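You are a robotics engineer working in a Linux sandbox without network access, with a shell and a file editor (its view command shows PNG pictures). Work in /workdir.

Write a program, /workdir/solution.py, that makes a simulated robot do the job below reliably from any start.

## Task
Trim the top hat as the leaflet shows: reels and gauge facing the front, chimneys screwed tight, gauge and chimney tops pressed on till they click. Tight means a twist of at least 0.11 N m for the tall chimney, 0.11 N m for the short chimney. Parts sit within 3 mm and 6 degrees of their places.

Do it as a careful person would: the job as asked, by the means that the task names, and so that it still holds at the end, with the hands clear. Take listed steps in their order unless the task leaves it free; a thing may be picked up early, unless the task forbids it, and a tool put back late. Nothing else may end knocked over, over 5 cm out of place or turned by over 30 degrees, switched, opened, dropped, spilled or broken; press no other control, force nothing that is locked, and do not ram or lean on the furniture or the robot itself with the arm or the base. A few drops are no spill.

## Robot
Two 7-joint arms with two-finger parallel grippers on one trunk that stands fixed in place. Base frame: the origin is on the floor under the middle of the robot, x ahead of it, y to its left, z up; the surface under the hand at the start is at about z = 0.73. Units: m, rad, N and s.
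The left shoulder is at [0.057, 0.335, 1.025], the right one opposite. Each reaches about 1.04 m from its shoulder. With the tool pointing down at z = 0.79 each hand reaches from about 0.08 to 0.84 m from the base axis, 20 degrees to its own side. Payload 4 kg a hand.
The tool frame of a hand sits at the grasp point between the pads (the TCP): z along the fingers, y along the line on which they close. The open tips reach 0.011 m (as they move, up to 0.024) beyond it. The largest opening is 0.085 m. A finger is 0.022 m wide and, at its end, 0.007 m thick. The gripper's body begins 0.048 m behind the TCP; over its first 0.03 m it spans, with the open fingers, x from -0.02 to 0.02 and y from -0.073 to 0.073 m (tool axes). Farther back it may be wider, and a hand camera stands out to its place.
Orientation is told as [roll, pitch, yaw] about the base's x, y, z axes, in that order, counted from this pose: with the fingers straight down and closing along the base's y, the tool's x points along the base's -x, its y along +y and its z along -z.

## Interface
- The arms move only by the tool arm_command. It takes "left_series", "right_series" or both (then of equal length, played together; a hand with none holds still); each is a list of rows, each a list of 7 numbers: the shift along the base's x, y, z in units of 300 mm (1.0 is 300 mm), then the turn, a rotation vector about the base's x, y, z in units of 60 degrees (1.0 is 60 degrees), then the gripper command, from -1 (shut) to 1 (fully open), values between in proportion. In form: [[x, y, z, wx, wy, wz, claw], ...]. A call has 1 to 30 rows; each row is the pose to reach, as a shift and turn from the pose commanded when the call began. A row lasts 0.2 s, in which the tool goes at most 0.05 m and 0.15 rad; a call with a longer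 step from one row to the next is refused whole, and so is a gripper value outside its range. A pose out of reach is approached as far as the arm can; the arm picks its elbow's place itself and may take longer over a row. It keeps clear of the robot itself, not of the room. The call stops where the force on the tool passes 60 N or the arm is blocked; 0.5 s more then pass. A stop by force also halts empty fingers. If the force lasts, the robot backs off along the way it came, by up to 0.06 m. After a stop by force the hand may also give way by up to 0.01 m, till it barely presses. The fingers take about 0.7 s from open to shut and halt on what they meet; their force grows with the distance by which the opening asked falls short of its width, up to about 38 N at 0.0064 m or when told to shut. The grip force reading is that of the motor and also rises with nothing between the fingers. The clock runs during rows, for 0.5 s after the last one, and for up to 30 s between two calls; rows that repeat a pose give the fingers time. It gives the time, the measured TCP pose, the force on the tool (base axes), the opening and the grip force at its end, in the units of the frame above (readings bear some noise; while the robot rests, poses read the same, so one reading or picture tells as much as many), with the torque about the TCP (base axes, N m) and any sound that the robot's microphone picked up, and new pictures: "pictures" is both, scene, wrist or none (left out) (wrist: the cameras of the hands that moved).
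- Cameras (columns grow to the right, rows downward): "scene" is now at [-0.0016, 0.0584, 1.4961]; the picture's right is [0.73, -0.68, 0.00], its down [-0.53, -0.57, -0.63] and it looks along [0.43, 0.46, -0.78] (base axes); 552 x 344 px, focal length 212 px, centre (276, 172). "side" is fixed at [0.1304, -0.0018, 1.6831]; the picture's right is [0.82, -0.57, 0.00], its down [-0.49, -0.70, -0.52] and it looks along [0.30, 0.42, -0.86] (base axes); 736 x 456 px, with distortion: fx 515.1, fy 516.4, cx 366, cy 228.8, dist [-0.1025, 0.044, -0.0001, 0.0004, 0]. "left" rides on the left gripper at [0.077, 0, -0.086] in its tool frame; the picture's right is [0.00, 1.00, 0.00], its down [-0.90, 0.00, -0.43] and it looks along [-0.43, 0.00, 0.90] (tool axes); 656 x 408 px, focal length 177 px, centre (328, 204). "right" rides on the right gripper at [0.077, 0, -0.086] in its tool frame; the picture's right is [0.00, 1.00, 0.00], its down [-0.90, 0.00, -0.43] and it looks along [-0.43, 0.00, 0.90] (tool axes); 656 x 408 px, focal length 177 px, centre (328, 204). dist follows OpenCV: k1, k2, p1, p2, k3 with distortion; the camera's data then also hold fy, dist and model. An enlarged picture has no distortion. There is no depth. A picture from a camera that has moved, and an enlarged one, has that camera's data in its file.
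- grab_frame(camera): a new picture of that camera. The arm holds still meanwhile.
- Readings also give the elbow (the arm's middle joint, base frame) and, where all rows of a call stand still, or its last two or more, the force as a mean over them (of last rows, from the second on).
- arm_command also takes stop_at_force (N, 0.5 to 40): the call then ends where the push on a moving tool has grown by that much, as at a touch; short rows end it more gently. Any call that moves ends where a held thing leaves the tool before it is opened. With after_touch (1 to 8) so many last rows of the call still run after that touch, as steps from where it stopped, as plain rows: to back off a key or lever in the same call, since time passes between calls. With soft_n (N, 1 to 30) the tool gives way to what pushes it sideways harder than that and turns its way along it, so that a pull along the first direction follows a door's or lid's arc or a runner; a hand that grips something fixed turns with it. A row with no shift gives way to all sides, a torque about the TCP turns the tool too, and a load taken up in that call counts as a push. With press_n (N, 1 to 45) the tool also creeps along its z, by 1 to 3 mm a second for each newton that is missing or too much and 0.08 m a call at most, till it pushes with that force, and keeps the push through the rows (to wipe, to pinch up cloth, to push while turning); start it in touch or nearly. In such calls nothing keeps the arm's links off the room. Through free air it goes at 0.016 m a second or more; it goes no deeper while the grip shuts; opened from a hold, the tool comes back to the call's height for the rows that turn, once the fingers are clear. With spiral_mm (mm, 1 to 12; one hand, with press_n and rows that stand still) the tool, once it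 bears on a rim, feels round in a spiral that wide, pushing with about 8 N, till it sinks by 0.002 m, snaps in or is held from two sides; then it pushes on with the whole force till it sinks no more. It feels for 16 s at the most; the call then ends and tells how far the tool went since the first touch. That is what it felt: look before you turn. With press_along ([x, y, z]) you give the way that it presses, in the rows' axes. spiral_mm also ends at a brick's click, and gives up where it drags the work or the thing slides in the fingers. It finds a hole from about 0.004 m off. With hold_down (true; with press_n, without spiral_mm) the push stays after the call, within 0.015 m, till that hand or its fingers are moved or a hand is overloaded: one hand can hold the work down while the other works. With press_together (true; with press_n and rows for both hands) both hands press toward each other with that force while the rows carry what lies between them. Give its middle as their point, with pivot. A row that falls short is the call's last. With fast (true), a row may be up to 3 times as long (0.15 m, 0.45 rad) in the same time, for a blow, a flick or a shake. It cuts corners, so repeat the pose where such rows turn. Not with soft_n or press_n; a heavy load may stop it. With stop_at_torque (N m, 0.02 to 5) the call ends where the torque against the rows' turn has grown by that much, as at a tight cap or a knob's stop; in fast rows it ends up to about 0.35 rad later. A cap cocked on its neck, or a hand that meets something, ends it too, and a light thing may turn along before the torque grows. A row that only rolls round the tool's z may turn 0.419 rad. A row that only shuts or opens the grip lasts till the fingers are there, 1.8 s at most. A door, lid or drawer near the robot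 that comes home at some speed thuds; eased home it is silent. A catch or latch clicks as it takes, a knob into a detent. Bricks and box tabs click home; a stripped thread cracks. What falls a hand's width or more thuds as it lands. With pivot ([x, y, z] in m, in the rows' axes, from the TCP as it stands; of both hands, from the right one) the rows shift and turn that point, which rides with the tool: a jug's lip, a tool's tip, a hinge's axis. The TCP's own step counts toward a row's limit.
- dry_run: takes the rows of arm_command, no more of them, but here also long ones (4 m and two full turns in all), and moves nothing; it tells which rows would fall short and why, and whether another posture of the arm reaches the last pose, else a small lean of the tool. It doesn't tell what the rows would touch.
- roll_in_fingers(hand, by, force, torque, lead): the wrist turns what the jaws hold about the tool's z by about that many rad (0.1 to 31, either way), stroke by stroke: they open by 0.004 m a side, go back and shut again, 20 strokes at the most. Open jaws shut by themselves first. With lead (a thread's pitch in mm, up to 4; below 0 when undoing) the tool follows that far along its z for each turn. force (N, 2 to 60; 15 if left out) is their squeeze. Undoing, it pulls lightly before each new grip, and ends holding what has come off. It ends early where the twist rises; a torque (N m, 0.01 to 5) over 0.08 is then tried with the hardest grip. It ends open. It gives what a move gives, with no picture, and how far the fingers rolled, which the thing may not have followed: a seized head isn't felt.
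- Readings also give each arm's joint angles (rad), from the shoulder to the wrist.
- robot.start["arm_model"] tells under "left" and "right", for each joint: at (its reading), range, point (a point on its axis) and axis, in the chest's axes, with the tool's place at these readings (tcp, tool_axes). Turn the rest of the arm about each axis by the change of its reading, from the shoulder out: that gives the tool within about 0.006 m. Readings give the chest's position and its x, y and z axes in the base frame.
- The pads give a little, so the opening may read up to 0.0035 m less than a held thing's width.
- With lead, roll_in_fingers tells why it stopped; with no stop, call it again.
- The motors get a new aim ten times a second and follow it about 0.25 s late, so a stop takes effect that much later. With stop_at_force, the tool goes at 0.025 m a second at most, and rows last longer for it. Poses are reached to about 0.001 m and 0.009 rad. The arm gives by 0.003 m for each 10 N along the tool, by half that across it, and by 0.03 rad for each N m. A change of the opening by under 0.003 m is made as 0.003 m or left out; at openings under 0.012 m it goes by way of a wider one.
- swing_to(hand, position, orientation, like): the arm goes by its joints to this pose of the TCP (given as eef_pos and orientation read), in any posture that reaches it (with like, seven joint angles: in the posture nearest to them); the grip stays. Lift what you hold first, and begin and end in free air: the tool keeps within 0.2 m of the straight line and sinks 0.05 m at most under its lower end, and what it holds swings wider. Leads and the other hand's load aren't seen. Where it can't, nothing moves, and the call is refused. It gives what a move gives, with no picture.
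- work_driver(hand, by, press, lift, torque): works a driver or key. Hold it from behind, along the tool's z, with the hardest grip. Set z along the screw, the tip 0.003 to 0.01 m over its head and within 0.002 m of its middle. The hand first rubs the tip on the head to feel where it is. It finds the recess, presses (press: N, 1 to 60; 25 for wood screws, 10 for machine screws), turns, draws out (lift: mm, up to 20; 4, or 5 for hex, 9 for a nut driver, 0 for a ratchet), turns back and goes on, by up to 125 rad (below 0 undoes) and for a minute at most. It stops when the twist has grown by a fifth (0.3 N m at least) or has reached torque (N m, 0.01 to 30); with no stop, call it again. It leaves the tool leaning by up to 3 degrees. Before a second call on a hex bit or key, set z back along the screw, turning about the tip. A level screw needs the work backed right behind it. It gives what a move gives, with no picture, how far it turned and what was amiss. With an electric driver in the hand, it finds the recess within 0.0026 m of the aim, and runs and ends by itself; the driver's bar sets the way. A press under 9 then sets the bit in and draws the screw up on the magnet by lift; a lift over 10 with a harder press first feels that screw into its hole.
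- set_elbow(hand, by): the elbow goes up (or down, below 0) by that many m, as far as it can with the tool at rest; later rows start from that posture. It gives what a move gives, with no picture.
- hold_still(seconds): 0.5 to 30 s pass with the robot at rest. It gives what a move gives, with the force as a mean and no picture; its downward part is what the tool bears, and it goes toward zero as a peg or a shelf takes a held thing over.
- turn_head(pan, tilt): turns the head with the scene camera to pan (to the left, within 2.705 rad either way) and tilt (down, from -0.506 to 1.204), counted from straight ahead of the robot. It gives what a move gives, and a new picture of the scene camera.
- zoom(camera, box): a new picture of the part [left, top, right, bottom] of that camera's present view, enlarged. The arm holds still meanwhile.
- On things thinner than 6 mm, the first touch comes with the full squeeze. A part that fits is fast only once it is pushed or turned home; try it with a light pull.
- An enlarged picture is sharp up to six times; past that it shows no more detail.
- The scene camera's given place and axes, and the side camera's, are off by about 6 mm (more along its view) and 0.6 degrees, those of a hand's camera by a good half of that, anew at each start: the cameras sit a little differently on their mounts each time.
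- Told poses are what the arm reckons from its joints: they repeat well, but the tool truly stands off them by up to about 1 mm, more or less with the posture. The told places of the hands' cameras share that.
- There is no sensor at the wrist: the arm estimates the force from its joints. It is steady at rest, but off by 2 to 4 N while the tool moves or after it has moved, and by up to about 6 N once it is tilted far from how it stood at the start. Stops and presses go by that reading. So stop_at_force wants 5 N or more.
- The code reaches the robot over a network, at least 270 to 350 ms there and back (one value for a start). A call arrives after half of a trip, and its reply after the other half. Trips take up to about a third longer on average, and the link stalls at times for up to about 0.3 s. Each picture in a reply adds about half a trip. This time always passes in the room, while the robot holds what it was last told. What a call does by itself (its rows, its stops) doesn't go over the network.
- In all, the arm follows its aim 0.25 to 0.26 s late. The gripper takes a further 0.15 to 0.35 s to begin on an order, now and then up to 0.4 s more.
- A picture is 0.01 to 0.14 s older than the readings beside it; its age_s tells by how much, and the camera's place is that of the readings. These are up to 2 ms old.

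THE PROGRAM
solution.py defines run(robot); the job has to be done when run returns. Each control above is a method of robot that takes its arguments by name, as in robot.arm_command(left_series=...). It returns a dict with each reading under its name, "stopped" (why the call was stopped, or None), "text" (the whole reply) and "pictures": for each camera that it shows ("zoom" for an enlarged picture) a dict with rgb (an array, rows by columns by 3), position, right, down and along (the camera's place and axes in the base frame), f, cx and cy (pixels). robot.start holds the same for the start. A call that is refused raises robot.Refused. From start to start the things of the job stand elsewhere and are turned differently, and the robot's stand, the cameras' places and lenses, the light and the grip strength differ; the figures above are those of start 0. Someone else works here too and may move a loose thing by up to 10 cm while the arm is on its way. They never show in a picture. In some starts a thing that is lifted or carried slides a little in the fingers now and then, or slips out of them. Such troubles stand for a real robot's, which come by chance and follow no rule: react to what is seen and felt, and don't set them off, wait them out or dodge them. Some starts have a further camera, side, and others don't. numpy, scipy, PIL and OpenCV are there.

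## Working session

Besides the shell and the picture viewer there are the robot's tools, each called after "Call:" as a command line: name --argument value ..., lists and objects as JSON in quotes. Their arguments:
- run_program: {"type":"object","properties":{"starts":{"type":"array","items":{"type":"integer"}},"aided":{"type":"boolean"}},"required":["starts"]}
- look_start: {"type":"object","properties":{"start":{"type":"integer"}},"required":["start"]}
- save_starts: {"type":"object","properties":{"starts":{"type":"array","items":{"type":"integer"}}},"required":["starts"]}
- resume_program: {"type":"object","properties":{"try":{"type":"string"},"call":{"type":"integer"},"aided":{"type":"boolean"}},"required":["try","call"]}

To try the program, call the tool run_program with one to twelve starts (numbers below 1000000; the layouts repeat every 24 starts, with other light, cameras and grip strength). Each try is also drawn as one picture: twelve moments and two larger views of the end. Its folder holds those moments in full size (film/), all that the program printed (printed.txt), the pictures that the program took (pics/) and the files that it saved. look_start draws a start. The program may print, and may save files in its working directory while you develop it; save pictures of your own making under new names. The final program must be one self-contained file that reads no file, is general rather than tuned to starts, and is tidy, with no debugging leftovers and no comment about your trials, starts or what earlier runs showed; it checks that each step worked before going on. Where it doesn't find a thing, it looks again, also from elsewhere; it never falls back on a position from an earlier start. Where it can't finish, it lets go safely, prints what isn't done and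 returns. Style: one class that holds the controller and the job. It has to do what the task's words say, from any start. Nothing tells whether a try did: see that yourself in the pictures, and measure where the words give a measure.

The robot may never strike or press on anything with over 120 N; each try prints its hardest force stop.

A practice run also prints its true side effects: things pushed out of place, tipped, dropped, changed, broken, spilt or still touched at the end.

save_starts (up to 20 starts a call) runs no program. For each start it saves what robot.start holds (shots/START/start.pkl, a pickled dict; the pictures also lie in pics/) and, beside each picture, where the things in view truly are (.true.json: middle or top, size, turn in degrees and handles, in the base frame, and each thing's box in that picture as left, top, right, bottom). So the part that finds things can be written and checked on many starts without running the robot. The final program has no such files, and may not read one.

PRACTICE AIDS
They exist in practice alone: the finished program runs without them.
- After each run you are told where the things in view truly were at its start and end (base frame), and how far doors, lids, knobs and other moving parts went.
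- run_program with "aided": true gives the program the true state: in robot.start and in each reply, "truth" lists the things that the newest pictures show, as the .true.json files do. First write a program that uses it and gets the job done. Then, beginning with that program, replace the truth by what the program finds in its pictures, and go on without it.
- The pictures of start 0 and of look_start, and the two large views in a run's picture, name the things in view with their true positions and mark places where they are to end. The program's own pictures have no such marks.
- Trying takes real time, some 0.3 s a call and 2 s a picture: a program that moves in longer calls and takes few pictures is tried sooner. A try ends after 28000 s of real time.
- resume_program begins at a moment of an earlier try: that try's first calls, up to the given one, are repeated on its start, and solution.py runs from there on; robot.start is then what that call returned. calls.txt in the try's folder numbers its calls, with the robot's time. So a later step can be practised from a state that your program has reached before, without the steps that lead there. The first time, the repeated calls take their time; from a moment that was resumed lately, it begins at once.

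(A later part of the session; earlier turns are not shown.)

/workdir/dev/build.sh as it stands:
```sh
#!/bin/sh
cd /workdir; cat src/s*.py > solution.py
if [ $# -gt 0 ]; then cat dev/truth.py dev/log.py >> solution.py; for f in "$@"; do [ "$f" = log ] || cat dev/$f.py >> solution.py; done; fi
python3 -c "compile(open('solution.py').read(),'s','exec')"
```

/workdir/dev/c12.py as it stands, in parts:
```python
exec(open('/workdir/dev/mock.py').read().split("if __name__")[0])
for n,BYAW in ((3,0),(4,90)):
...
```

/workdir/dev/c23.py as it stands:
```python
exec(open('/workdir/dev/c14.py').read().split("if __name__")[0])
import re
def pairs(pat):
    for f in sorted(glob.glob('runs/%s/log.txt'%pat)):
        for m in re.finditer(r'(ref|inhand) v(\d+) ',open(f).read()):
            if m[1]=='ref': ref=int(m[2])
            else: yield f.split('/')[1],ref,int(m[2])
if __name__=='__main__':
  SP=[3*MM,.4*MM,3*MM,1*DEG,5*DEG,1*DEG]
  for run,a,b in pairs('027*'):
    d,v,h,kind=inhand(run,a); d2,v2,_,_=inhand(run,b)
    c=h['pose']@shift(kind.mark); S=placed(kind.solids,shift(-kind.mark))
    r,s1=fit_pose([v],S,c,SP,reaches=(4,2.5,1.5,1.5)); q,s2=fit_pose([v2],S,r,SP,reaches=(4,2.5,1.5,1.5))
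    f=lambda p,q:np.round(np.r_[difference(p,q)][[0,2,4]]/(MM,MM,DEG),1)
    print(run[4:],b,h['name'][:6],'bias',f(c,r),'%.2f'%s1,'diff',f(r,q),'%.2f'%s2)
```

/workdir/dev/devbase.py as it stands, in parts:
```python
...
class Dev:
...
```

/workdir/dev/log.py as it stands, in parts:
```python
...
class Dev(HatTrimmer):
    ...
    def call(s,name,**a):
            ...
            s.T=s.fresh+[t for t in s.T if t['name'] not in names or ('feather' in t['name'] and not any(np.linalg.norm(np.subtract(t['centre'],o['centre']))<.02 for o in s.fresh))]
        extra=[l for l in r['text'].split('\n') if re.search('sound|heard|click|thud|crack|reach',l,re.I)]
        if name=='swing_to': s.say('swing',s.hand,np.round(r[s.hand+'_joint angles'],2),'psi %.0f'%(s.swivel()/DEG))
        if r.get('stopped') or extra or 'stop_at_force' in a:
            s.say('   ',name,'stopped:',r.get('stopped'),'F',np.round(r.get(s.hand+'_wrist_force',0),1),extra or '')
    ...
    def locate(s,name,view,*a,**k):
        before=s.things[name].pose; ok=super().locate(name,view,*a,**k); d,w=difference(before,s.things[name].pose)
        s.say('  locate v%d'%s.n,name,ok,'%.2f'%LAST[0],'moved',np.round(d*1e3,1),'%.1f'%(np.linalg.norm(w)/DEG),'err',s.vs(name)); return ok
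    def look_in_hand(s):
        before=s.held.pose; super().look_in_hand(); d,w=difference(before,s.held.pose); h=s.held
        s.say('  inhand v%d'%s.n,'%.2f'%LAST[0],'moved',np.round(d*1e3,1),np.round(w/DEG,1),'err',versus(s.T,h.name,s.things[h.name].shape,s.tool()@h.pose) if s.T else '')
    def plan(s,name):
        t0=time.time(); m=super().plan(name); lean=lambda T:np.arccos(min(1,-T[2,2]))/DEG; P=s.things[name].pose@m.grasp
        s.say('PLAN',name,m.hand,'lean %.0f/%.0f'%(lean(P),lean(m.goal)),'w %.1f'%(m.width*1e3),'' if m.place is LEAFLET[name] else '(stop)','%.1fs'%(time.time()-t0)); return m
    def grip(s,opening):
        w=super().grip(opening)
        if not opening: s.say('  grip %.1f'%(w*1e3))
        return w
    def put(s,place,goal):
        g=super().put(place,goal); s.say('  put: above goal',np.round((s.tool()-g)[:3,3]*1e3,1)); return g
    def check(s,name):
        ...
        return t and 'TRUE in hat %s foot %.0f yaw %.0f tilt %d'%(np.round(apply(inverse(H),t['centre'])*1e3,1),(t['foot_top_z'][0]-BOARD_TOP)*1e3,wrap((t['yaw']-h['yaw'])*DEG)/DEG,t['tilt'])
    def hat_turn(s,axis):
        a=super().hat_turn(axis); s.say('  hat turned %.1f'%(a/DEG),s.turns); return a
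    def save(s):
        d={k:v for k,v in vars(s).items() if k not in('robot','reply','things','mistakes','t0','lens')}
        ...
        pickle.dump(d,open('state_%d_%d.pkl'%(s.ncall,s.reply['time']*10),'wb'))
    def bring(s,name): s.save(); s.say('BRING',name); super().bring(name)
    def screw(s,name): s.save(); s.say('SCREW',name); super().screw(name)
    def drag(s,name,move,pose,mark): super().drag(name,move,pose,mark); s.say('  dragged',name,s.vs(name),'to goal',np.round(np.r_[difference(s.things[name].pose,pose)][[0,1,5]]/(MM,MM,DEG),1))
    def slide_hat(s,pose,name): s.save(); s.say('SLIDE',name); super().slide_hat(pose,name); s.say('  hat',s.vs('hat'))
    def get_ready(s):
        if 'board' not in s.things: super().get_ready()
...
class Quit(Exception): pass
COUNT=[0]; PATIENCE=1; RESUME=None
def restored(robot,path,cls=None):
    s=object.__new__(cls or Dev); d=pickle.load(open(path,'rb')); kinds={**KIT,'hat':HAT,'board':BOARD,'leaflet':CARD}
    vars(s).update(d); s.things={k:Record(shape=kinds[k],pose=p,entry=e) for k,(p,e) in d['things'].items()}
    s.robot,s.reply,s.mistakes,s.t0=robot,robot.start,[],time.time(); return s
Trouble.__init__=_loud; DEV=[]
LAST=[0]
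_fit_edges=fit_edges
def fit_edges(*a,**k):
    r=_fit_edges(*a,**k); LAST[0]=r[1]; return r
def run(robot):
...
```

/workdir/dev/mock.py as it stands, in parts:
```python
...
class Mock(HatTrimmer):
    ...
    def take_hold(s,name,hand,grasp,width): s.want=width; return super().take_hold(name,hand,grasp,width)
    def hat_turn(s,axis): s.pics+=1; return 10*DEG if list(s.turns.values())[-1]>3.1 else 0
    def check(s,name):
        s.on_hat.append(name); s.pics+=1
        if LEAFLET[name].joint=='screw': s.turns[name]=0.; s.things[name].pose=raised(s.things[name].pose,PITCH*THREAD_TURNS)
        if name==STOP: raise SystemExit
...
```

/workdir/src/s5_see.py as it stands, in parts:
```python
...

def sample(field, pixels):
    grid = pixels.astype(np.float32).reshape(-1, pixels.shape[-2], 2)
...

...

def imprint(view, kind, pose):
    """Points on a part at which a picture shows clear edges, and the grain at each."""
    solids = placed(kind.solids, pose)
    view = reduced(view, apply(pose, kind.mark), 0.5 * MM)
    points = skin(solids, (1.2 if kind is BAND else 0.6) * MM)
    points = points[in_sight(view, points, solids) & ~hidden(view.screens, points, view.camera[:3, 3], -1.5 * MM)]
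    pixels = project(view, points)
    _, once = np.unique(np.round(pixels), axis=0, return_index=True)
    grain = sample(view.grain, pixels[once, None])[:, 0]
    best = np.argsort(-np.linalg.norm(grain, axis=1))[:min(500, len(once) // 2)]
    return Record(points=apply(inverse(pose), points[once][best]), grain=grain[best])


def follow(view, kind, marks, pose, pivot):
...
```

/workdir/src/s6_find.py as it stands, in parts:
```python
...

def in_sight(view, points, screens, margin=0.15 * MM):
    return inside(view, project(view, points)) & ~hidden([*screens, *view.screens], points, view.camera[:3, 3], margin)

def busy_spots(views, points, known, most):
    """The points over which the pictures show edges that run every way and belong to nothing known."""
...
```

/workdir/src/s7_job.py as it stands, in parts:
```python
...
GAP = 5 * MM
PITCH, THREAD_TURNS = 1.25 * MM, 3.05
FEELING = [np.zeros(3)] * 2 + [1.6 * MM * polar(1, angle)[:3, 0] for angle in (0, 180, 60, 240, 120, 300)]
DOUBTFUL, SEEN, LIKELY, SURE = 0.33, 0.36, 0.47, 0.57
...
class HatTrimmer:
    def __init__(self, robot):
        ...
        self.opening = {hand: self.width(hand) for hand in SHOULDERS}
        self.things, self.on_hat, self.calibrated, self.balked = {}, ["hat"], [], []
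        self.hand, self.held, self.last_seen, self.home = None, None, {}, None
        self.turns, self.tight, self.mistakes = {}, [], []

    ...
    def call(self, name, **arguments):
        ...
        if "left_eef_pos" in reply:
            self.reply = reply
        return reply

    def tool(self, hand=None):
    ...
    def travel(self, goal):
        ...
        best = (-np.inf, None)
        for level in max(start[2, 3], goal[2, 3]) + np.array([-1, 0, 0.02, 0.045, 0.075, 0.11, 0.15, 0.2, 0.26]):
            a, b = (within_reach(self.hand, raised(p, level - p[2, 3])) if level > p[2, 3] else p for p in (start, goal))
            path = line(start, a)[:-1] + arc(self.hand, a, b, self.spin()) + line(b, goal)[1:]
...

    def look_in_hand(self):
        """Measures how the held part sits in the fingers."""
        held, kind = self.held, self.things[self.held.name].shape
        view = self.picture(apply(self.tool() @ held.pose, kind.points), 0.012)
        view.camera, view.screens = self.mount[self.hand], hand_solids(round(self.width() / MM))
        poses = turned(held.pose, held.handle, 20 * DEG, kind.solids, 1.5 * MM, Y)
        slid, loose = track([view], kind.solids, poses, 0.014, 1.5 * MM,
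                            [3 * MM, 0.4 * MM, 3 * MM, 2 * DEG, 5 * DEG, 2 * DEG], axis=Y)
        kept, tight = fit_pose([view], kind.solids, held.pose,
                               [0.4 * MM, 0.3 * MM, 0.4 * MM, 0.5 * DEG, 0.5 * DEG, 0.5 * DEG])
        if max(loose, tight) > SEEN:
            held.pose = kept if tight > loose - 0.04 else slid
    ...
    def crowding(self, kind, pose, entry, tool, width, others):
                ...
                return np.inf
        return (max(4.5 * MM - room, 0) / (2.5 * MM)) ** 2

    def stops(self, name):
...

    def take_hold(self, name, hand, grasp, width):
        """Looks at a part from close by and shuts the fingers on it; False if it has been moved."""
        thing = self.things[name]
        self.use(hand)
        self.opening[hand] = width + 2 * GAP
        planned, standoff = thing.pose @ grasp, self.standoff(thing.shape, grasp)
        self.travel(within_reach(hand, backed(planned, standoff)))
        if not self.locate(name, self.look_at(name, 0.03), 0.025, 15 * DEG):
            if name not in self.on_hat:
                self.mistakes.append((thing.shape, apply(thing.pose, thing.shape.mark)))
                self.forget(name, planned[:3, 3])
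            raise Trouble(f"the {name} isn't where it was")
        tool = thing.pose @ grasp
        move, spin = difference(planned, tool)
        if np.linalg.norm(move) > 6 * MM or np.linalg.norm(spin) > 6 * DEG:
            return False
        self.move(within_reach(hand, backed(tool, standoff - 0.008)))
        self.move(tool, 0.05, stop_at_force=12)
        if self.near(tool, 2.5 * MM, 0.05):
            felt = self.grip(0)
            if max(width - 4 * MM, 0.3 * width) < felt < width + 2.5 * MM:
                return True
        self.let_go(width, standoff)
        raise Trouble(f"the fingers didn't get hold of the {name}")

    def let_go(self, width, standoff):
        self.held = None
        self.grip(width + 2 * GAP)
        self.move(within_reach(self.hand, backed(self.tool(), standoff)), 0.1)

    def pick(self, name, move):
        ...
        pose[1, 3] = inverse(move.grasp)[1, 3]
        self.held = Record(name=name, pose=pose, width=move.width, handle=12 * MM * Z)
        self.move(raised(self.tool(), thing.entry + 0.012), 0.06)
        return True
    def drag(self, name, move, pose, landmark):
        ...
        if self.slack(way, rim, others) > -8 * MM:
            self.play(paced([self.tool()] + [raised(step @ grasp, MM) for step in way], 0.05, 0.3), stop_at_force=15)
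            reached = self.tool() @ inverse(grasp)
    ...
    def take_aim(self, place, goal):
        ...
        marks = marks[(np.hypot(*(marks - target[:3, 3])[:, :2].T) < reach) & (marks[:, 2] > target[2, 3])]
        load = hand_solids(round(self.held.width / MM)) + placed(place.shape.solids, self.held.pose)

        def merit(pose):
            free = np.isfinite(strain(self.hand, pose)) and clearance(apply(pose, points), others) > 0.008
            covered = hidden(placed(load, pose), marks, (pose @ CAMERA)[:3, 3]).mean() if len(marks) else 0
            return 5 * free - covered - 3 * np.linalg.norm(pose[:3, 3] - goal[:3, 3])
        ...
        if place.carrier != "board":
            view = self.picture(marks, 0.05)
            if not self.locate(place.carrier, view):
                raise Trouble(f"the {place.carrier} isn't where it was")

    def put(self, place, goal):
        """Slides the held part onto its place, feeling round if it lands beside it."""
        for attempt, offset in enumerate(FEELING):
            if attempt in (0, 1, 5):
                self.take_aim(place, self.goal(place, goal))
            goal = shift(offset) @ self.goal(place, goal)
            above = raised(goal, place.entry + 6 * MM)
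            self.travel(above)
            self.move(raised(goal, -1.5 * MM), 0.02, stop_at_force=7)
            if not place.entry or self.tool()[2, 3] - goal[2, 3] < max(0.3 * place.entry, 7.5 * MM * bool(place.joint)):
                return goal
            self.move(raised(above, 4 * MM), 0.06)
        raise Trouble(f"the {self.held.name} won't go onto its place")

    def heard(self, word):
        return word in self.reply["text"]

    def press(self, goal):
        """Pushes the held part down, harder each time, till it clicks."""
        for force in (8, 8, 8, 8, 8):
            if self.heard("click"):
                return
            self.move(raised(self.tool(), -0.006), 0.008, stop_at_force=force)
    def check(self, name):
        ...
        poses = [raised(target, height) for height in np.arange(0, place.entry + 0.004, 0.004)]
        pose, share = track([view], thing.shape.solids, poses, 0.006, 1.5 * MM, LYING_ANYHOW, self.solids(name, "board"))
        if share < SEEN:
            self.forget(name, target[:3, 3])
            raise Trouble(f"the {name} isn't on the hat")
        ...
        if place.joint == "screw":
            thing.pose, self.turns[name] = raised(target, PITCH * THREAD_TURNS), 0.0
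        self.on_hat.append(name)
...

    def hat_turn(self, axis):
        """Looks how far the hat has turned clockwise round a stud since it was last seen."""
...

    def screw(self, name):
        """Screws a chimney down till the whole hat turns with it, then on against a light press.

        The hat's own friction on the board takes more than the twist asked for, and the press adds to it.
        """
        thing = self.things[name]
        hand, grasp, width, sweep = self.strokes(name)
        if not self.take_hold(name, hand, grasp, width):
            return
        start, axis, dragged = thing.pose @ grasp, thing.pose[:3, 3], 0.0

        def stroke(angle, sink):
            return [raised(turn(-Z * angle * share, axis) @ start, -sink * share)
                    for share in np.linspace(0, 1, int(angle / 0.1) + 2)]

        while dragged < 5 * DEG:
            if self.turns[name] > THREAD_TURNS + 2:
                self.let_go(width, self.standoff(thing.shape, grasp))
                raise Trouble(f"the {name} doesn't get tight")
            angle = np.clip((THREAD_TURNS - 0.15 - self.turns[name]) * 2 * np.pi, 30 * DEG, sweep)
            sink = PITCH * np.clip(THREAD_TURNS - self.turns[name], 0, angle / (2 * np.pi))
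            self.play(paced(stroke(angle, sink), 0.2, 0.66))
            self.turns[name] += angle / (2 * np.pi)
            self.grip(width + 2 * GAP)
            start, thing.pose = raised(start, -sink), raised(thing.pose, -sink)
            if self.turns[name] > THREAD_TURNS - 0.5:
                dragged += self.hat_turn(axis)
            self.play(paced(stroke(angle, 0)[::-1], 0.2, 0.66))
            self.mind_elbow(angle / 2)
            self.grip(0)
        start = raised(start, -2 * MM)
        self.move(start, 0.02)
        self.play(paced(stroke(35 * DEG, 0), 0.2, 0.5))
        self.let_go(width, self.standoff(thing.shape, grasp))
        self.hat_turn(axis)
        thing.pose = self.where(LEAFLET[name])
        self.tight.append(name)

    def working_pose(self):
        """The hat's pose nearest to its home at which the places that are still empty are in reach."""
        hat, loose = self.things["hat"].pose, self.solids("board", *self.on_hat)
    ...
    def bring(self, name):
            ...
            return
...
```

```bash
cd /workdir; cp -r src src_bak27; python3 - <<'E'
import re
def sub(f,a,b,n=1):
    s=open(f).read(); assert s.count(a)>=1,(f,a); open(f,'w').write(s.replace(a,b) if n==0 else s.replace(a,b,n))
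def method(name,new,f='src/s7_job.py'):
    s=open(f).read(); m=re.search(r'^    def %s\(.*?(?=^    def |^    # -----|^\n\ndef )'%name,s,re.S|re.M); assert m,name
    open(f,'w').write(s[:m.start()]+(new.strip('\n')+'\n\n' if new else '')+s[m.end():])
open('dev/ed.py','w').write('''import re
def sub(a,b,f='src/s7_job.py'):
    s=open(f).read(); assert s.count(a)==1,(s.count(a),a); open(f,'w').write(s.replace(a,b))
def method(name,new,f='src/s7_job.py'):
    s=open(f).read(); m=re.search(r'^    def %s\\(.*?\\n\\n(?=    def |    # -----|\\ndef )'%name,s,re.S|re.M); assert m,name
    open(f,'w').write(s[:m.start()]+(new.strip('\\n')+'\\n\\n' if new else '')+s[m.end():])
def func(name,new,f):
    s=open(f).read()+'\\0'; m=re.search(r'^def %s\\(.*?(\\n\\n\\n|\\n*\\0)'%name,s,re.S|re.M); assert m,name
    open(f,'w').write((s[:m.start()]+(new.strip('\\n')+'\\n\\n\\n' if new else '')+s[m.end():]).rstrip('\\0'))
''')
E
python3 - <<'E'
exec(open('/workdir/dev/ed.py').read())
func('imprint','''
def imprint(view, kind, pose):
    """Points on a part at which a picture shows clear edges, and the grain at each."""
    solids = placed(kind.solids, pose)
    view = reduced(view, apply(pose, kind.mark), 0.5 * MM)
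    points = skin(solids, (1.2 if kind is BAND else 0.6) * MM)
    points = points[in_sight(view, points, solids) & ~hidden(view.screens, points, view.camera[:3, 3], -1.5 * MM)]
    pixels = project(view, points)
    _, once = np.unique(np.round(pixels), axis=0, return_index=True)
    grain = sample(view.grain, pixels[once, None])[:, 0]
    best = np.argsort(-np.linalg.norm(grain, axis=1))[:min(500, len(once) // 2)]
    return Record(points=apply(inverse(pose), points[once][best]), grain=grain[best])
''','src/s5_see.py')
func('follow','''
def follow(view, kind, marks, known, pivot):
    """The pose to which a held part has slid or swivelled between the pads, by where its imprint fits."""
    view = reduced(view, apply(known, kind.mark), 0.5 * MM)

    def fits(pose, offsets):
        pixels = project(view, apply(pose, marks.points) + offsets[:, None])
        return sample(view.grain, pixels).reshape(len(offsets), -1) @ marks.grain.ravel() / np.sum(marks.grain ** 2)

    pose, still = known, np.zeros((1, 3))
    for radius, step, swing in ((14 * MM, 0.7 * MM, (6 if kind is BAND else 25) * DEG), (MM, 0.2 * MM, 1.5 * DEG)):
        offsets, options = grid(radius, step, Y), turned(pose, pivot, swing, kind.solids, step, Y)
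        merit = np.array([fits(option, offsets) - 0.2 * np.linalg.norm(difference(pose, option)[1]) for option in options])
        which, where = np.unravel_index(np.argmax(merit - 8 * np.linalg.norm(offsets, axis=1)), merit.shape)
        pose = shift(offsets[where]) @ options[which]
    return pose if fits(pose, still) > max(fits(known, still) + 0.08, 0.25) else known
''','src/s5_see.py')
s=open('src/s6_find.py').read(); a=s.index('def in_sight'); b=s.index('def busy_spots'); blk=s[a:b]; open('src/s6_find.py','w').write(s[:a]+s[b:])
sub('def sample(field',blk+'def sample(field','src/s5_see.py')

sub('''        for level in max(start[2, 3], goal[2, 3]) + np.array([-1, 0, 0.02, 0.045, 0.075, 0.11, 0.15, 0.2, 0.26]):
''','''        lowest = BOARD_TOP + 0.05 + max(pose[2, 3] - apply(pose, points)[:, 2].min() for pose in (start, goal))
        lowest *= np.linalg.norm((goal - start)[:2, 3]) > 0.06
        for level in [lowest, *max(start[2, 3], goal[2, 3], lowest) + np.array([0, 20, 45, 75, 110, 150, 200, 260]) * MM]:
''')
method('locate','''
    def screens(self, *without):
        """All that can hide a thing from the camera, but for those named."""
        held = self.held
        load = placed(self.things[held.name].shape.solids, self.tool() @ held.pose) if held else []
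        return self.solids("board", held and held.name, *without) + load

    def locate(self, name, view, radius=0.012, swing=5 * DEG, about=None):
        """Finds a thing anew near its known pose, with all that is one with it; tells whether it is there."""
        thing, step = self.things[name], 1.5 * MM
        kind, upright = thing.shape, tilt(thing.pose) < 1 * DEG
        mates = [other for other in self.on_hat if other != name] if name in self.on_hat else []
        solids = [solid for other in mates for solid in
                  placed(self.things[other].shape.solids, inverse(thing.pose) @ self.things[other].pose)] + kind.solids
        swing = 0.0 if upright and kind.fold > 2 and not mates else swing
        poses = turned(thing.pose, apply(thing.pose, kind.mark) if about is None else about, swing, solids, step)
        spread, screens = LYING_FLAT if upright else LYING_ANYHOW, self.screens(name, *mates)
        fits = [fit_pose([view], solids, thing.pose, spread, screens), track([view], solids, poses, radius, step, spread, screens)]
        shares = [share if mates else max(share, evidence([view], kind, pose, share, screens)) for pose, share in fits]
        if max(shares) < SEEN:
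            return False
        pose = fits[int(shares[1] > shares[0] + 0.03)][0]
        self.update(name, flat_pose(*pose[:2, 3], thing.pose[2, 3], heading(pose)) if upright else pose)
        if mates:
            pose, share = fit_pose([view], kind.solids, thing.pose, LYING_FLAT / 6, self.screens(name), reaches=(2.5, 1.5, 1.5))
            if share > LIKELY:
                self.update(name, flat_pose(*pose[:2, 3], thing.pose[2, 3], heading(pose)))
        return True
''')
method('look_in_hand','''
    def look_in_hand(self):
        """Sees whether the held part has moved in the fingers since the first look."""
        held, kind = self.held, self.things[self.held.name].shape
        view = self.picture(apply(self.tool() @ held.pose, kind.points), 0.012)
        view.camera, view.screens = self.mount[self.hand], hand_solids(round(self.width() / MM))
        if held.imprint:
            held.pose = follow(view, kind, held.imprint, held.pose, 12 * MM * Z)
        else:
            held.imprint = imprint(view, kind, held.pose)
''')
sub('''        return (max(4.5 * MM - room, 0) / (2.5 * MM)) ** 2
''','''        blind = hidden(others, apply(pose, [kind.mark]), (backed(tool, 0.04) @ CAMERA)[:3, 3])[0] and kind is not BAND
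        return (max(4.5 * MM - room, 0) / (2.5 * MM)) ** 2 + 1.0 * blind
''')
method('take_hold','''
    def take_hold(self, name, hand, grasp, width):
        """Looks at a part from close by and shuts the fingers on it; False if it has been moved."""
        thing = self.things[name]
        self.use(hand)
        self.opening[hand] = width + 2 * GAP
        planned, standoff = thing.pose @ grasp, self.standoff(thing.shape, grasp)
        self.travel(within_reach(hand, backed(planned, standoff)))
        seen = self.locate(name, self.look_at(name, 0.03), 0.025, 15 * DEG) or name in self.on_hat
        middle = apply(thing.pose, thing.shape.mark)
        if not seen and np.linalg.norm(middle - self.last_seen.get(name, np.inf)) > 8 * MM:
            self.forget(name, middle)
            raise Trouble(f"the {name} isn't where it was")
        tool = thing.pose @ grasp
        move, spin = difference(planned, tool)
        if np.linalg.norm(move) > 6 * MM or np.linalg.norm(spin) > 6 * DEG:
            return False
        self.move(within_reach(hand, backed(tool, standoff - 0.008)))
        self.move(tool, 0.05, stop_at_force=12)
        if self.near(tool, 2.5 * MM, 0.05):
            felt = self.grip(0)
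            if max(width - 4 * MM, 0.3 * width) < felt < width + 2.5 * MM:
                return True
        self.balked.append(tool)
        if not seen:
            self.mistakes.append((thing.shape, middle))
            self.forget(name, middle)
        self.let_go(width, standoff)
        raise Trouble(f"the fingers didn't get hold of the {name}")
''')
sub('''width=move.width, handle=12 * MM * Z)
''','''width=move.width, imprint=None)
        self.look_in_hand()
''')
sub('''hidden(placed(load, pose), marks,''','''hidden(placed(load, pose) + screens, marks,''')
sub('''        load = hand_solids(round(self.held.width / MM)) + placed(place.shape.solids, self.held.pose)
''','''        load = hand_solids(round(self.held.width / MM)) + placed(place.shape.solids, self.held.pose)
        screens = self.solids(self.held.name, place.carrier)
''')
sub('''            view = self.picture(marks, 0.05)
            if not self.locate(place.carrier, view):
                raise Trouble(f"the {place.carrier} isn't where it was")
''','''            self.locate(place.carrier, self.picture(marks, 0.05))
''')
method('put','''
    def put(self, place, goal):
        """Slides the held part onto its place, feeling round if it lands beside it."""
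        rest = THREAD * (place.joint == "screw")
        for attempt, offset in enumerate(FEELING):
            if attempt in (0, 1, 5):
                self.take_aim(place, self.goal(place, goal))
            else:
                self.look_in_hand()
            goal = shift(offset) @ self.goal(place, goal)
            above = raised(goal, place.entry + 6 * MM)
            self.travel(above)
            for _ in range(3):
                self.move(raised(goal, rest - 1.5 * MM), 0.02, stop_at_force=7)
                left = self.tool()[2, 3] - goal[2, 3] - rest
                if not 2 * MM < left < place.entry - rest - 3 * MM:
                    break
            if not place.entry or left < max(0.3 * place.entry, 4 * MM):
                return
            self.move(raised(above, 4 * MM), 0.06)
        raise Trouble(f"the {self.held.name} won't go onto its place")
''')
method('heard','')
method('press','''
    def press(self, name):
        """Pushes a part straight down with the shut fingertips till it is heard to snap in."""
        thing, others = self.things[name], self.solids(name)
        top = thing.shape.points[:, 2].max() * Z
        fingertip, points = ATTITUDES @ at(0, 3, -24), hand_points(0, 4 * MM)
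        tools = shift(apply(thing.pose, top)) @ fingertip
        cost = np.array([strain(hand, tools) + strain(hand, raised(tools, 0.03)) + 30 * (1 + tools[:, 2, 2])
                         + 30 * tools[:, 2, 1] ** 2 + 0.5 * (hand != self.hand) for hand in self.calibrated])
        for hand, k in zip(*np.unravel_index(np.argsort(cost, None), cost.shape)):
            if np.isinf(cost[hand, k]):
                raise Trouble(f"no room to press the {name}")
            if clearance(apply(tools[k], points), others) > 6 * MM:
                break
        self.use(self.calibrated[hand])
        self.opening[self.hand] = 0.0
        self.travel(raised(tools[k], 0.03))
        self.locate(name, self.look_at(name, 0.05), 0.006, 3 * DEG)
        tool = shift(apply(thing.pose, top)) @ fingertip[k]
        self.move(raised(tool, 6 * MM))
        give = 0.15 * MM * (tool[:3, 2] * -tool[2, 2] - Z)
        for force in (0, 12, 18, 24, 30, 36):
            self.move(shift(give * force) @ tool, 0.015)
            if "heard" in self.reply and any(word in str(self.reply["heard"]) for word in ("snap", "click")):
                self.fast.append(name)
                break
        self.move(raised(tool, 0.025), 0.05)
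        if name not in self.fast:
            raise Trouble(f"the {name} doesn't click")
''')
sub('''LYING_ANYHOW, self.solids(name, "board"))
        if share < SEEN:
''','''LYING_ANYHOW, self.screens(name))
        if max(share, evidence([view], thing.shape, pose, share, self.screens(name))) < SEEN:
''')
sub('raised(target, PITCH * THREAD_TURNS), 0.0','raised(target, THREAD), 0.0')
sub('PITCH, THREAD_TURNS = 1.25 * MM, 3.05\n','PITCH, THREAD, TWIST = 1.25 * MM, 3.85 * MM, 0.13\n')
method('hat_turn','''
    def twist(self, axis):
        """The torque that the tool bears about the upright through a point."""
        force, moment = self.reply[self.hand + "_wrist_force"], self.reply[self.hand + "_moment"]
        return moment[2] + np.cross(self.tool()[:3, 3] - axis, force)[2]
''')
method('screw','''
    def screw(self, name):
        """Screws a chimney down stroke by stroke, the last ones short, till two of them have met enough twist.

        The arm's torque reading drifts as it moves, so the twist is taken from its drop as the fingers open.
        """
        thing = self.things[name]
        hand, grasp, width, sweep = self.strokes(name)
        if not self.take_hold(name, hand, grasp, width):
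            return
        start, axis, firm = thing.pose @ grasp, thing.pose[:3, 3], 0

        def stroke(angle, sink):
            return [raised(turn(-Z * angle * share, axis) @ start, -sink * share)
                    for share in np.linspace(0, 1, int(angle / 0.1) + 2)]

        while True:
            left = THREAD / PITCH - self.turns[name]
            angle = np.clip((left - 0.15) * 2 * np.pi, 15 * DEG, sweep)
            sink = PITCH * np.clip(left + 0.15, 0, angle / (2 * np.pi))
            self.play(paced(stroke(angle, sink), 0.2, 0.66))
            self.turns[name] += angle / (2 * np.pi)
            twist = self.twist(axis)
            self.grip(width + 2 * GAP)
            firm += self.felt(twist - self.twist(axis)) > TWIST and left < 0.2
            start, thing.pose = raised(start, -sink), raised(thing.pose, -sink)
            if firm == 2 or left < -0.6:
                break
            self.play(paced(stroke(angle, 0)[::-1], 0.2, 0.66))
            self.mind_elbow(angle / 2)
            self.grip(0)
        self.let_go(width, self.standoff(thing.shape, grasp))
        thing.pose = self.where(LEAFLET[name])
        self.locate("plate", self.look_at("plate", 0.05), 0.006, 45 * DEG, axis)
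        if firm < 2:
            raise Trouble(f"the {name} doesn't get tight")
        self.fast.append(name)

    def felt(self, twist):
        return twist
''')
sub('self.turns, self.tight, self.mistakes','self.turns, self.fast, self.mistakes')
sub('''        goal = self.put(move.place, move.goal)
        if move.place.joint == "click":
            self.press(goal)
''','''        self.put(move.place, move.goal)
''')
method('run','''
    def trim(self):
        self.get_ready()
        for name, place in LEAFLET.items():
            self.persist(lambda: self.bring(name), lambda: name in self.on_hat, 10)
            if name == "plate":
                self.home = self.things["hat"].pose
            if place.joint:
                fasten = self.screw if place.joint == "screw" else self.press
                self.persist(lambda: fasten(name), lambda: name in self.fast, 3)
            if name == "tall chimney" and "cone" not in self.on_hat:
                pose = self.working_pose()
                self.persist(lambda: self.slide_hat(pose, "plate"), lambda: self.hat_is_at(pose), 3)
        self.persist(lambda: self.slide_hat(self.home, "short chimney"), lambda: self.hat_is_at(self.home), 3)

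    def run(self):
        self.trim()
        self.park()
''')
E
tail -25 src/s7_job.py | head -30; grep -n "THREAD_TURNS\|self.tight" src/*.py
```

```text
                self.find_card()
        self.things["board"].pose = self.things["hat"].pose
        self.survey(list(LEAFLET))

    def trim(self):
        self.get_ready()
        for name, place in LEAFLET.items():
            self.persist(lambda: self.bring(name), lambda: name in self.on_hat, 10)
            if name == "plate":
                self.home = self.things["hat"].pose
            if place.joint:
                fasten = self.screw if place.joint == "screw" else self.press
                self.persist(lambda: fasten(name), lambda: name in self.fast, 3)
            if name == "tall chimney" and "cone" not in self.on_hat:
                pose = self.working_pose()
                self.persist(lambda: self.slide_hat(pose, "plate"), lambda: self.hat_is_at(pose), 3)
        self.persist(lambda: self.slide_hat(self.home, "short chimney"), lambda: self.hat_is_at(self.home), 3)

    def run(self):
        self.trim()
        self.park()


def run(robot):
    HatTrimmer(robot).run()
```

```bash
cd /workdir; python3 - <<'E'
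exec(open('/workdir/dev/ed.py').read())
method('felt','')
sub('firm += self.felt(twist - self.twist(axis)) > TWIST','firm += twist - self.twist(axis) > TWIST')
sub('''            self.reply = reply
''','''            self.reply = reply
        self.snapped |= any(word in str(reply.get("heard")) for word in ("snap", "click"))
''')
sub('self.turns, self.fast, self.mistakes = {}, [], []','self.turns, self.fast, self.mistakes, self.snapped = {}, [], [], False')
sub('''            if "heard" in self.reply and any(word in str(self.reply["heard"]) for word in ("snap", "click")):
                self.fast.append(name)
                break
        self.move(raised(tool, 0.025), 0.05)
        if name not in self.fast:
            raise Trouble(f"the {name} doesn't click")
''','''            if self.snapped:
                break
        self.move(raised(tool, 0.025), 0.05)
        if not self.snapped:
            raise Trouble(f"the {name} doesn't click")
''')
sub('''imprint=None)
''','''imprint=None)
        self.snapped = False
''')
sub('''        self.fast.append(name)
''','''        self.tight.append(name)
''')
sub('self.turns, self.fast, ','self.turns, self.tight, ')
sub('raised(step @ grasp, MM)','raised(step @ grasp, 2 * MM)')
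method('trim','''
    def fit(self, name):
        """Brings a part to its place and makes it fast."""
        joint = LEAFLET[name].joint
        self.persist(lambda: self.bring(name), lambda: name in self.on_hat, 10)
        if joint == "screw":
            self.persist(lambda: self.screw(name), lambda: name in self.tight, 3)
        if joint == "click":
            self.persist(lambda: self.press(name), lambda: self.snapped, 3)
        self.done.append(name)

    def shift_hat(self, pose, handle):
        self.persist(lambda: self.slide_hat(pose, handle), lambda: self.hat_is_at(pose), 3)

    def trim(self):
        self.get_ready()
        for name in LEAFLET:
            if name in self.done:
                continue
            self.fit(name)
            if name == "plate":
                self.home = self.things["hat"].pose
            if name == "tall chimney":
                self.shift_hat(self.working_pose(), "plate")
        self.shift_hat(self.home, "short chimney")
''')
sub('self.calibrated, self.balked = {}, ["hat"], [], []','self.done, self.calibrated, self.balked = {}, ["hat"], [], [], []')
f='dev/log.py'
method('look_in_hand','''
    def look_in_hand(s):
        h=s.held; before=h.pose; ref=not h.imprint; super().look_in_hand(); k=s.things[h.name].shape; m=shift(k.mark); P=s.tool()@h.pose
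        c=centre_of(h.name,k,P); t=true_of(s.fresh,h.name,c)
        s.say('  %s v%d'%('ref' if ref else 'inhand',s.n),'' if before is h.pose else 'SLID %s'%np.round(np.r_[difference(before@m,h.pose@m)][[0,2,4]]/(MM,MM,DEG),1),t and 'true-est tool %s tilt %d/%.0f'%(np.round((t['centre']-c)@s.tool()[:3,:3]*1e3,1),t['tilt'],tilt(P)/DEG))
''' ,f) if False else None
s=open(f).read()
a=s.index('    def look_in_hand'); b=s.index('    def plan(')
s=s[:a]+'''    def look_in_hand(s):
        h=s.held; before=h.pose; ref=not h.imprint; super().look_in_hand(); k=s.things[h.name].shape; m=shift(k.mark); P=s.tool()@h.pose
        c=centre_of(h.name,k,P); t=true_of(s.fresh,h.name,c)
        s.say('  %s v%d'%('ref' if ref else 'inhand',s.n),'' if before is h.pose else 'SLID %s'%np.round(np.r_[difference(before@m,h.pose@m)][[0,2,4]]/(MM,MM,DEG),1),t and 'true-est tool %s tilt %d/%.0f'%(np.round((t['centre']-c)@s.tool()[:3,:3]*1e3,1),t['tilt'],tilt(P)/DEG))
'''+s[b:]
s=s.replace("g=super().put(place,goal); s.say('  put: above goal',np.round((s.tool()-g)[:3,3]*1e3,1)); return g","super().put(place,goal); s.say('  put: above goal',np.round((s.tool()@s.held.pose-s.where(place))[:3,3]*1e3,1))")
a=s.index('    def hat_turn'); b=s.index('    def save(')
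s=s[:a]+'''    def twist(s,axis):
        t=super().twist(axis)
        if s.opening[s.hand]: s.tw.append('%.2f:%.2f'%(list(s.turns.values())[-1],s.tw0-t))
        s.tw0=t; return t
    def press(s,name):
        s.save(); s.say('PRESS',name)
        try: super().press(name)
        finally: s.say('  pressed lean %.0f'%(np.arccos(min(1,-s.tool()[2,2]))/DEG),s.snapped)
'''+s[b:]
s=s.replace("def screw(s,name): s.save(); s.say('SCREW',name); super().screw(name)","""def screw(s,name):
        s.save(); s.say('SCREW',name); s.tw=[]
        try: super().screw(name)
        finally: s.say('  twists',*s.tw,'lean %.0f'%(np.arccos(min(1,-s.tool()[2,2]))/DEG),s.seated(name),'hat',true_of(s.T,'hat') and true_of(s.T,'hat')['yaw'])""")
s=s.replace("'sound|heard|click|thud|crack|reach'","'heard|reach'")
s=s.replace("        if not opening: s.say('  grip","        if not opening and not getattr(s,'tw',0): s.say('  grip").replace("    def bring(s,name): s.save();","    def bring(s,name): s.tw=[]; s.save();")
s=s.replace("if r.get('stopped') or extra or 'stop_at_force' in a:","if r.get('stopped') or extra:")
s=s.replace("    vars(s).update(d);","    d.setdefault('snapped',False); d.setdefault('done',[n for n in d['on_hat'][1:] if not LEAFLET[n].joint or n in d['tight']])\n    vars(s).update(d);")
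s=s.replace("s.say('  locate v%d'%s.n,name,ok,'%.2f'%LAST[0],","s.say('  locate v%d'%s.n,name,ok,*['%.2f'%x for x in SHARES[n0:]],").replace("before=s.things[name].pose; ok=","n0=len(SHARES); before=s.things[name].pose; ok=")
s=s.replace("LAST=[0]\n","LAST=[0]; SHARES=[]\n").replace("LAST[0]=r[1]; return r","LAST[0]=r[1]; SHARES.append(r[1]); return r").replace("PATIENCE=1;","PATIENCE=3;")
open(f,'w').write(s)
f='dev/mock.py'; s=open(f).read()
s=s.replace("    def hat_turn(s,axis): s.pics+=1; return 10*DEG if list(s.turns.values())[-1]>3.1 else 0\n","    def twist(s,axis): return .2*(list(s.turns.values())[-1]>3.1 and not s.opening[s.hand])\n    def press(s,name):\n        s.snapped=True; super().press(name); s.log.append('press:%s %.0f'%(s.hand[0],np.arccos(min(1,-s.tool()[2,2]))/DEG))\n")
s=s.replace("PITCH*THREAD_TURNS","THREAD")
open(f,'w').write(s)
E
dev/build.sh log; export OMP_NUM_THREADS=1; (python3 dev/mock.py 0 1 2 3 4 5 > /tmp/m1 2>&1 &  python3 dev/mock.py 6 7 8 9 10 11 > /tmp/m2 2>&1; wait); cat /tmp/m1 /tmp/m2 | sed 's/left/l/g' | cut -c1-520
```

```text
0 cpu 11 sim 548 pics 77 !reach[0.492 1.594 3.123], band:l 15/15, redl:l 15/15, yell:l 15/15, grel:l 0/0, blul:l 0/0, purl:l 0/0, plae:l 0/0, shoy:l 0/0, screw:l 0 sw210 0s, taly:l 0/0, screw:l 0 sw210 0s, hat 0 0 1s, cone:l 0/0, press:l 0, ball:l 0/0, press:l 0, gaue:l 0/0, press:l 0, rigr:l 0/0, lefr:l 10/10v
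1 cpu 14 sim 571 pics 80 !reach[0.532 1.604 2.993], band:l 20/20, redl:l 15/15, yell:l 15/15, grel:l 0/0, blul:l 15/15(stop w28) 3s, blul:l 0/0, purl:l 0/0, plae:l 0/0, shoy:l 31/60v, screw:l 0 sw210 0s, taly:l 0/0, screw:l 0 sw210 0s, hat 0 0 1s, cone:l 0/0, press:l 0, ball:l 0/0, press:l 0, gaue:l 0/0, press:l 0, rigr:l 0/0, lefr:l 10/10v
2 cpu 12 sim 615 pics 85 band:l 20/20, redl:l 0/0, yell:l 0/0, grel:l 0/0, blul:l 0/0, purl:l 0/0, plae:l 10/10, shoy:l 15/15, screw:l 15 sw135 0s, taly:l 15/15, screw:l 15 sw90 0s, hat 0 24 1s, cone:l 15/15, press:l 10, ball:l 15/15, press:l 10, gaue:l 15/15, press:l 10, rigr:r 20/20, lefr:r 0/0(stop w2), lefr:l 40/40
3 cpu 12 sim 641 pics 87 !reach[ 0.528  1.495 -2.976], band:l 50/50(stop w3), band:l 20/20, redl:l 15/15, yell:l 0/0, grel:l 0/0, blul:l 0/0, purl:l 0/0, plae:l 10/10, shoy:l 15/15, screw:r 15 sw135 0s, taly:r 15/15, screw:r 30 sw105 0s, hat 0 24 1s, cone:r 15/15, press:r 20, ball:r 15/15, press:r 10, gaue:r 10/10, press:r 10, rigr:r 10/10, lefr:r 0/0(stop w2), lefr:l 40/40
4 cpu 11 sim 625 pics 85 band:l 40/40, redl:l 30/30, yell:l 0/0, grel:l 0/0, blul:l 0/0, purl:l 0/0, plae:l 10/10, shoy:l 15/15, screw:l 30 sw105 0s, taly:l 30/30, screw:l 30 sw90 0s, hat 0 24 1s, cone:l 30/30, press:l 20, ball:l 15/15, press:l 20, gaue:l 30/30, press:l 10, rigr:r 30/30, lefr:r 0/0(stop w2), lefr:l 40/40
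5 cpu 12 sim 629 pics 85 band:l 25/25, redl:l 15/15, yell:l 0/0, grel:l 0/0, blul:l 0/0, purl:l 0/0, plae:r 20/20, shoy:r 15/15, screw:l 15 sw105 0s, taly:l 15/15, screw:l 30 sw105 0s, hat 0 24 1s, cone:l 15/15, press:l 20, ball:l 15/15, press:l 20, gaue:l 30/30, press:l 10, rigr:r 20/20, lefr:r 0/0(stop w2), lefr:l 40/40
6 cpu 12 sim 565 pics 79 !reach[ 0.574  1.696 -3.068], band:l 20/20(stop w57), band:l 20/20, redl:l 0/0, yell:l 15/15, grel:l 0/0, blul:l 0/0, purl:l 0/0, plae:l 0/0, shoy:l 0/0, screw:l 0 sw210 0s, taly:l 0/0, screw:l 0 sw210 0s, hat 0 0 1s, cone:l 17/45v, press:l 0, ball:l 15/15, press:l 0, gaue:l 0/0, press:l 0, rigr:l 0/0, lefr:l 10/10v
7 cpu 14 sim 593 pics 82 !reach[0.54  1.627 2.981], band:l 20/20(stop w57), band:l 15/15, redl:l 15/15, yell:l 15/15, grel:l 15/15, blul:l 15/15(stop w28) 3s, blul:l 0/0, purl:l 0/0, plae:l 0/0, shoy:l 0/0, screw:l 0 sw210 0s, taly:l 0/0, screw:l 0 sw210 0s, hat 0 0 1s, cone:l 30/30, press:l 0, ball:l 0/0, press:l 0, gaue:l 0/0, press:l 0, rigr:l 0/0, lefr:l 10/10v
8 cpu 14 sim 648 pics 90 band:l 30/30(stop w3), band:l 20/20, redl:l 15/15, yell:l 0/0, grel:l 0/0, blul:l 0/0, purl:l 0/0, plae:l 10/10, shoy:l 1/1(stop w28) 2s, shoy:l 31/60v, screw:l 15 sw105 0s, taly:l 15/15, screw:l 30 sw105 0s, hat 0 24 0s, cone:l 15/15, press:l 20, ball:l 15/15, press:l 20, gaue:l 30/30, press:l 10, rigr:r 20/20, lefr:r 0/0(stop w2), lefr:l 40/40
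9 cpu 13 sim 452 pics 53 !reach[0.407 1.468 3.041], band:l 15/15(stop w57), band:l 20/20, redl:l 15/15, yell:l 15/15, grel:l 0/0, blul:l 0/0, purl:l 0/0, plae:l 0/0, shoy:l 0/0, screw:l 0 sw210 0s, taly:l 0/0, screw:l 0 sw210 0s, hat 0 0 1s, cone:l 15/15, FAIL no clear way for the hand
10 cpu 12 sim 679 pics 87 !reach[ 0.499  1.462 -2.973], band:l 40/40(stop w3), band:l 20/20, redl:l 15/15, yell:l 0/0, grel:l 0/0, blul:l 0/0, purl:l 0/0, plae:r 20/20, !reach[0.724 2.122 2.006], shoy:r 15/15, screw:r 15 sw105 0s, taly:r 30/30, screw:r 30 sw75 0s, hat 0 24 1s, cone:l 30/30, press:l 20, ball:r 15/15, press:r 20, gaue:r 20/20, press:l 10, rigr:r 20/20, lefr:r 0/0(stop w2), lefr:l 40/40
11 cpu 13 sim 613 pics 84 !reach[0.561 1.537 3.127], band:l 20/20, redl:l 15/15, yell:l 15/15, grel:l 15/15, blul:l 15/15, purl:l 0/0, plae:l 0/0, shoy:l 34/60v, screw:l 0 sw210 0s, taly:l 0/0, screw:l 0 sw210 0s, hat 0 0 1s, cone:l 0/0, press:l 0, ball:l 0/0, press:l 0, gaue:l 15/15(stop w38) 2s, gaue:l 30/60v(stop w38), !reach[0.691 2.114 0.14 ], gaue:l 0/0, press:l 0, rigr:l 0/0, lefr:l 10/10
```

```bash
cd /workdir; ls; wc -l src/*.py solution.py; cat dev/build.sh; ls runs 2>/dev/null | tail -5
```

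```text
dev
pics
runs
shots
solution.py
src
src_bak27
start0
    88 src/s1_geom.py
   179 src/s2_solid.py
   108 src/s3_kit.py
   123 src/s4_motion.py
   200 src/s5_see.py
   191 src/s6_find.py
   871 src/s7_job.py
  1904 solution.py
  3664 total
#!/bin/sh
cd /workdir; cat src/s*.py > solution.py
if [ $# -gt 0 ]; then cat dev/truth.py dev/log.py >> solution.py; for f in "$@"; do [ "$f" = log ] || cat dev/$f.py >> solution.py; done; fi
python3 -c "compile(open('solution.py').read(),'s','exec')"
027_start7
028_start7
029_start7
030_start7
031_start7
```

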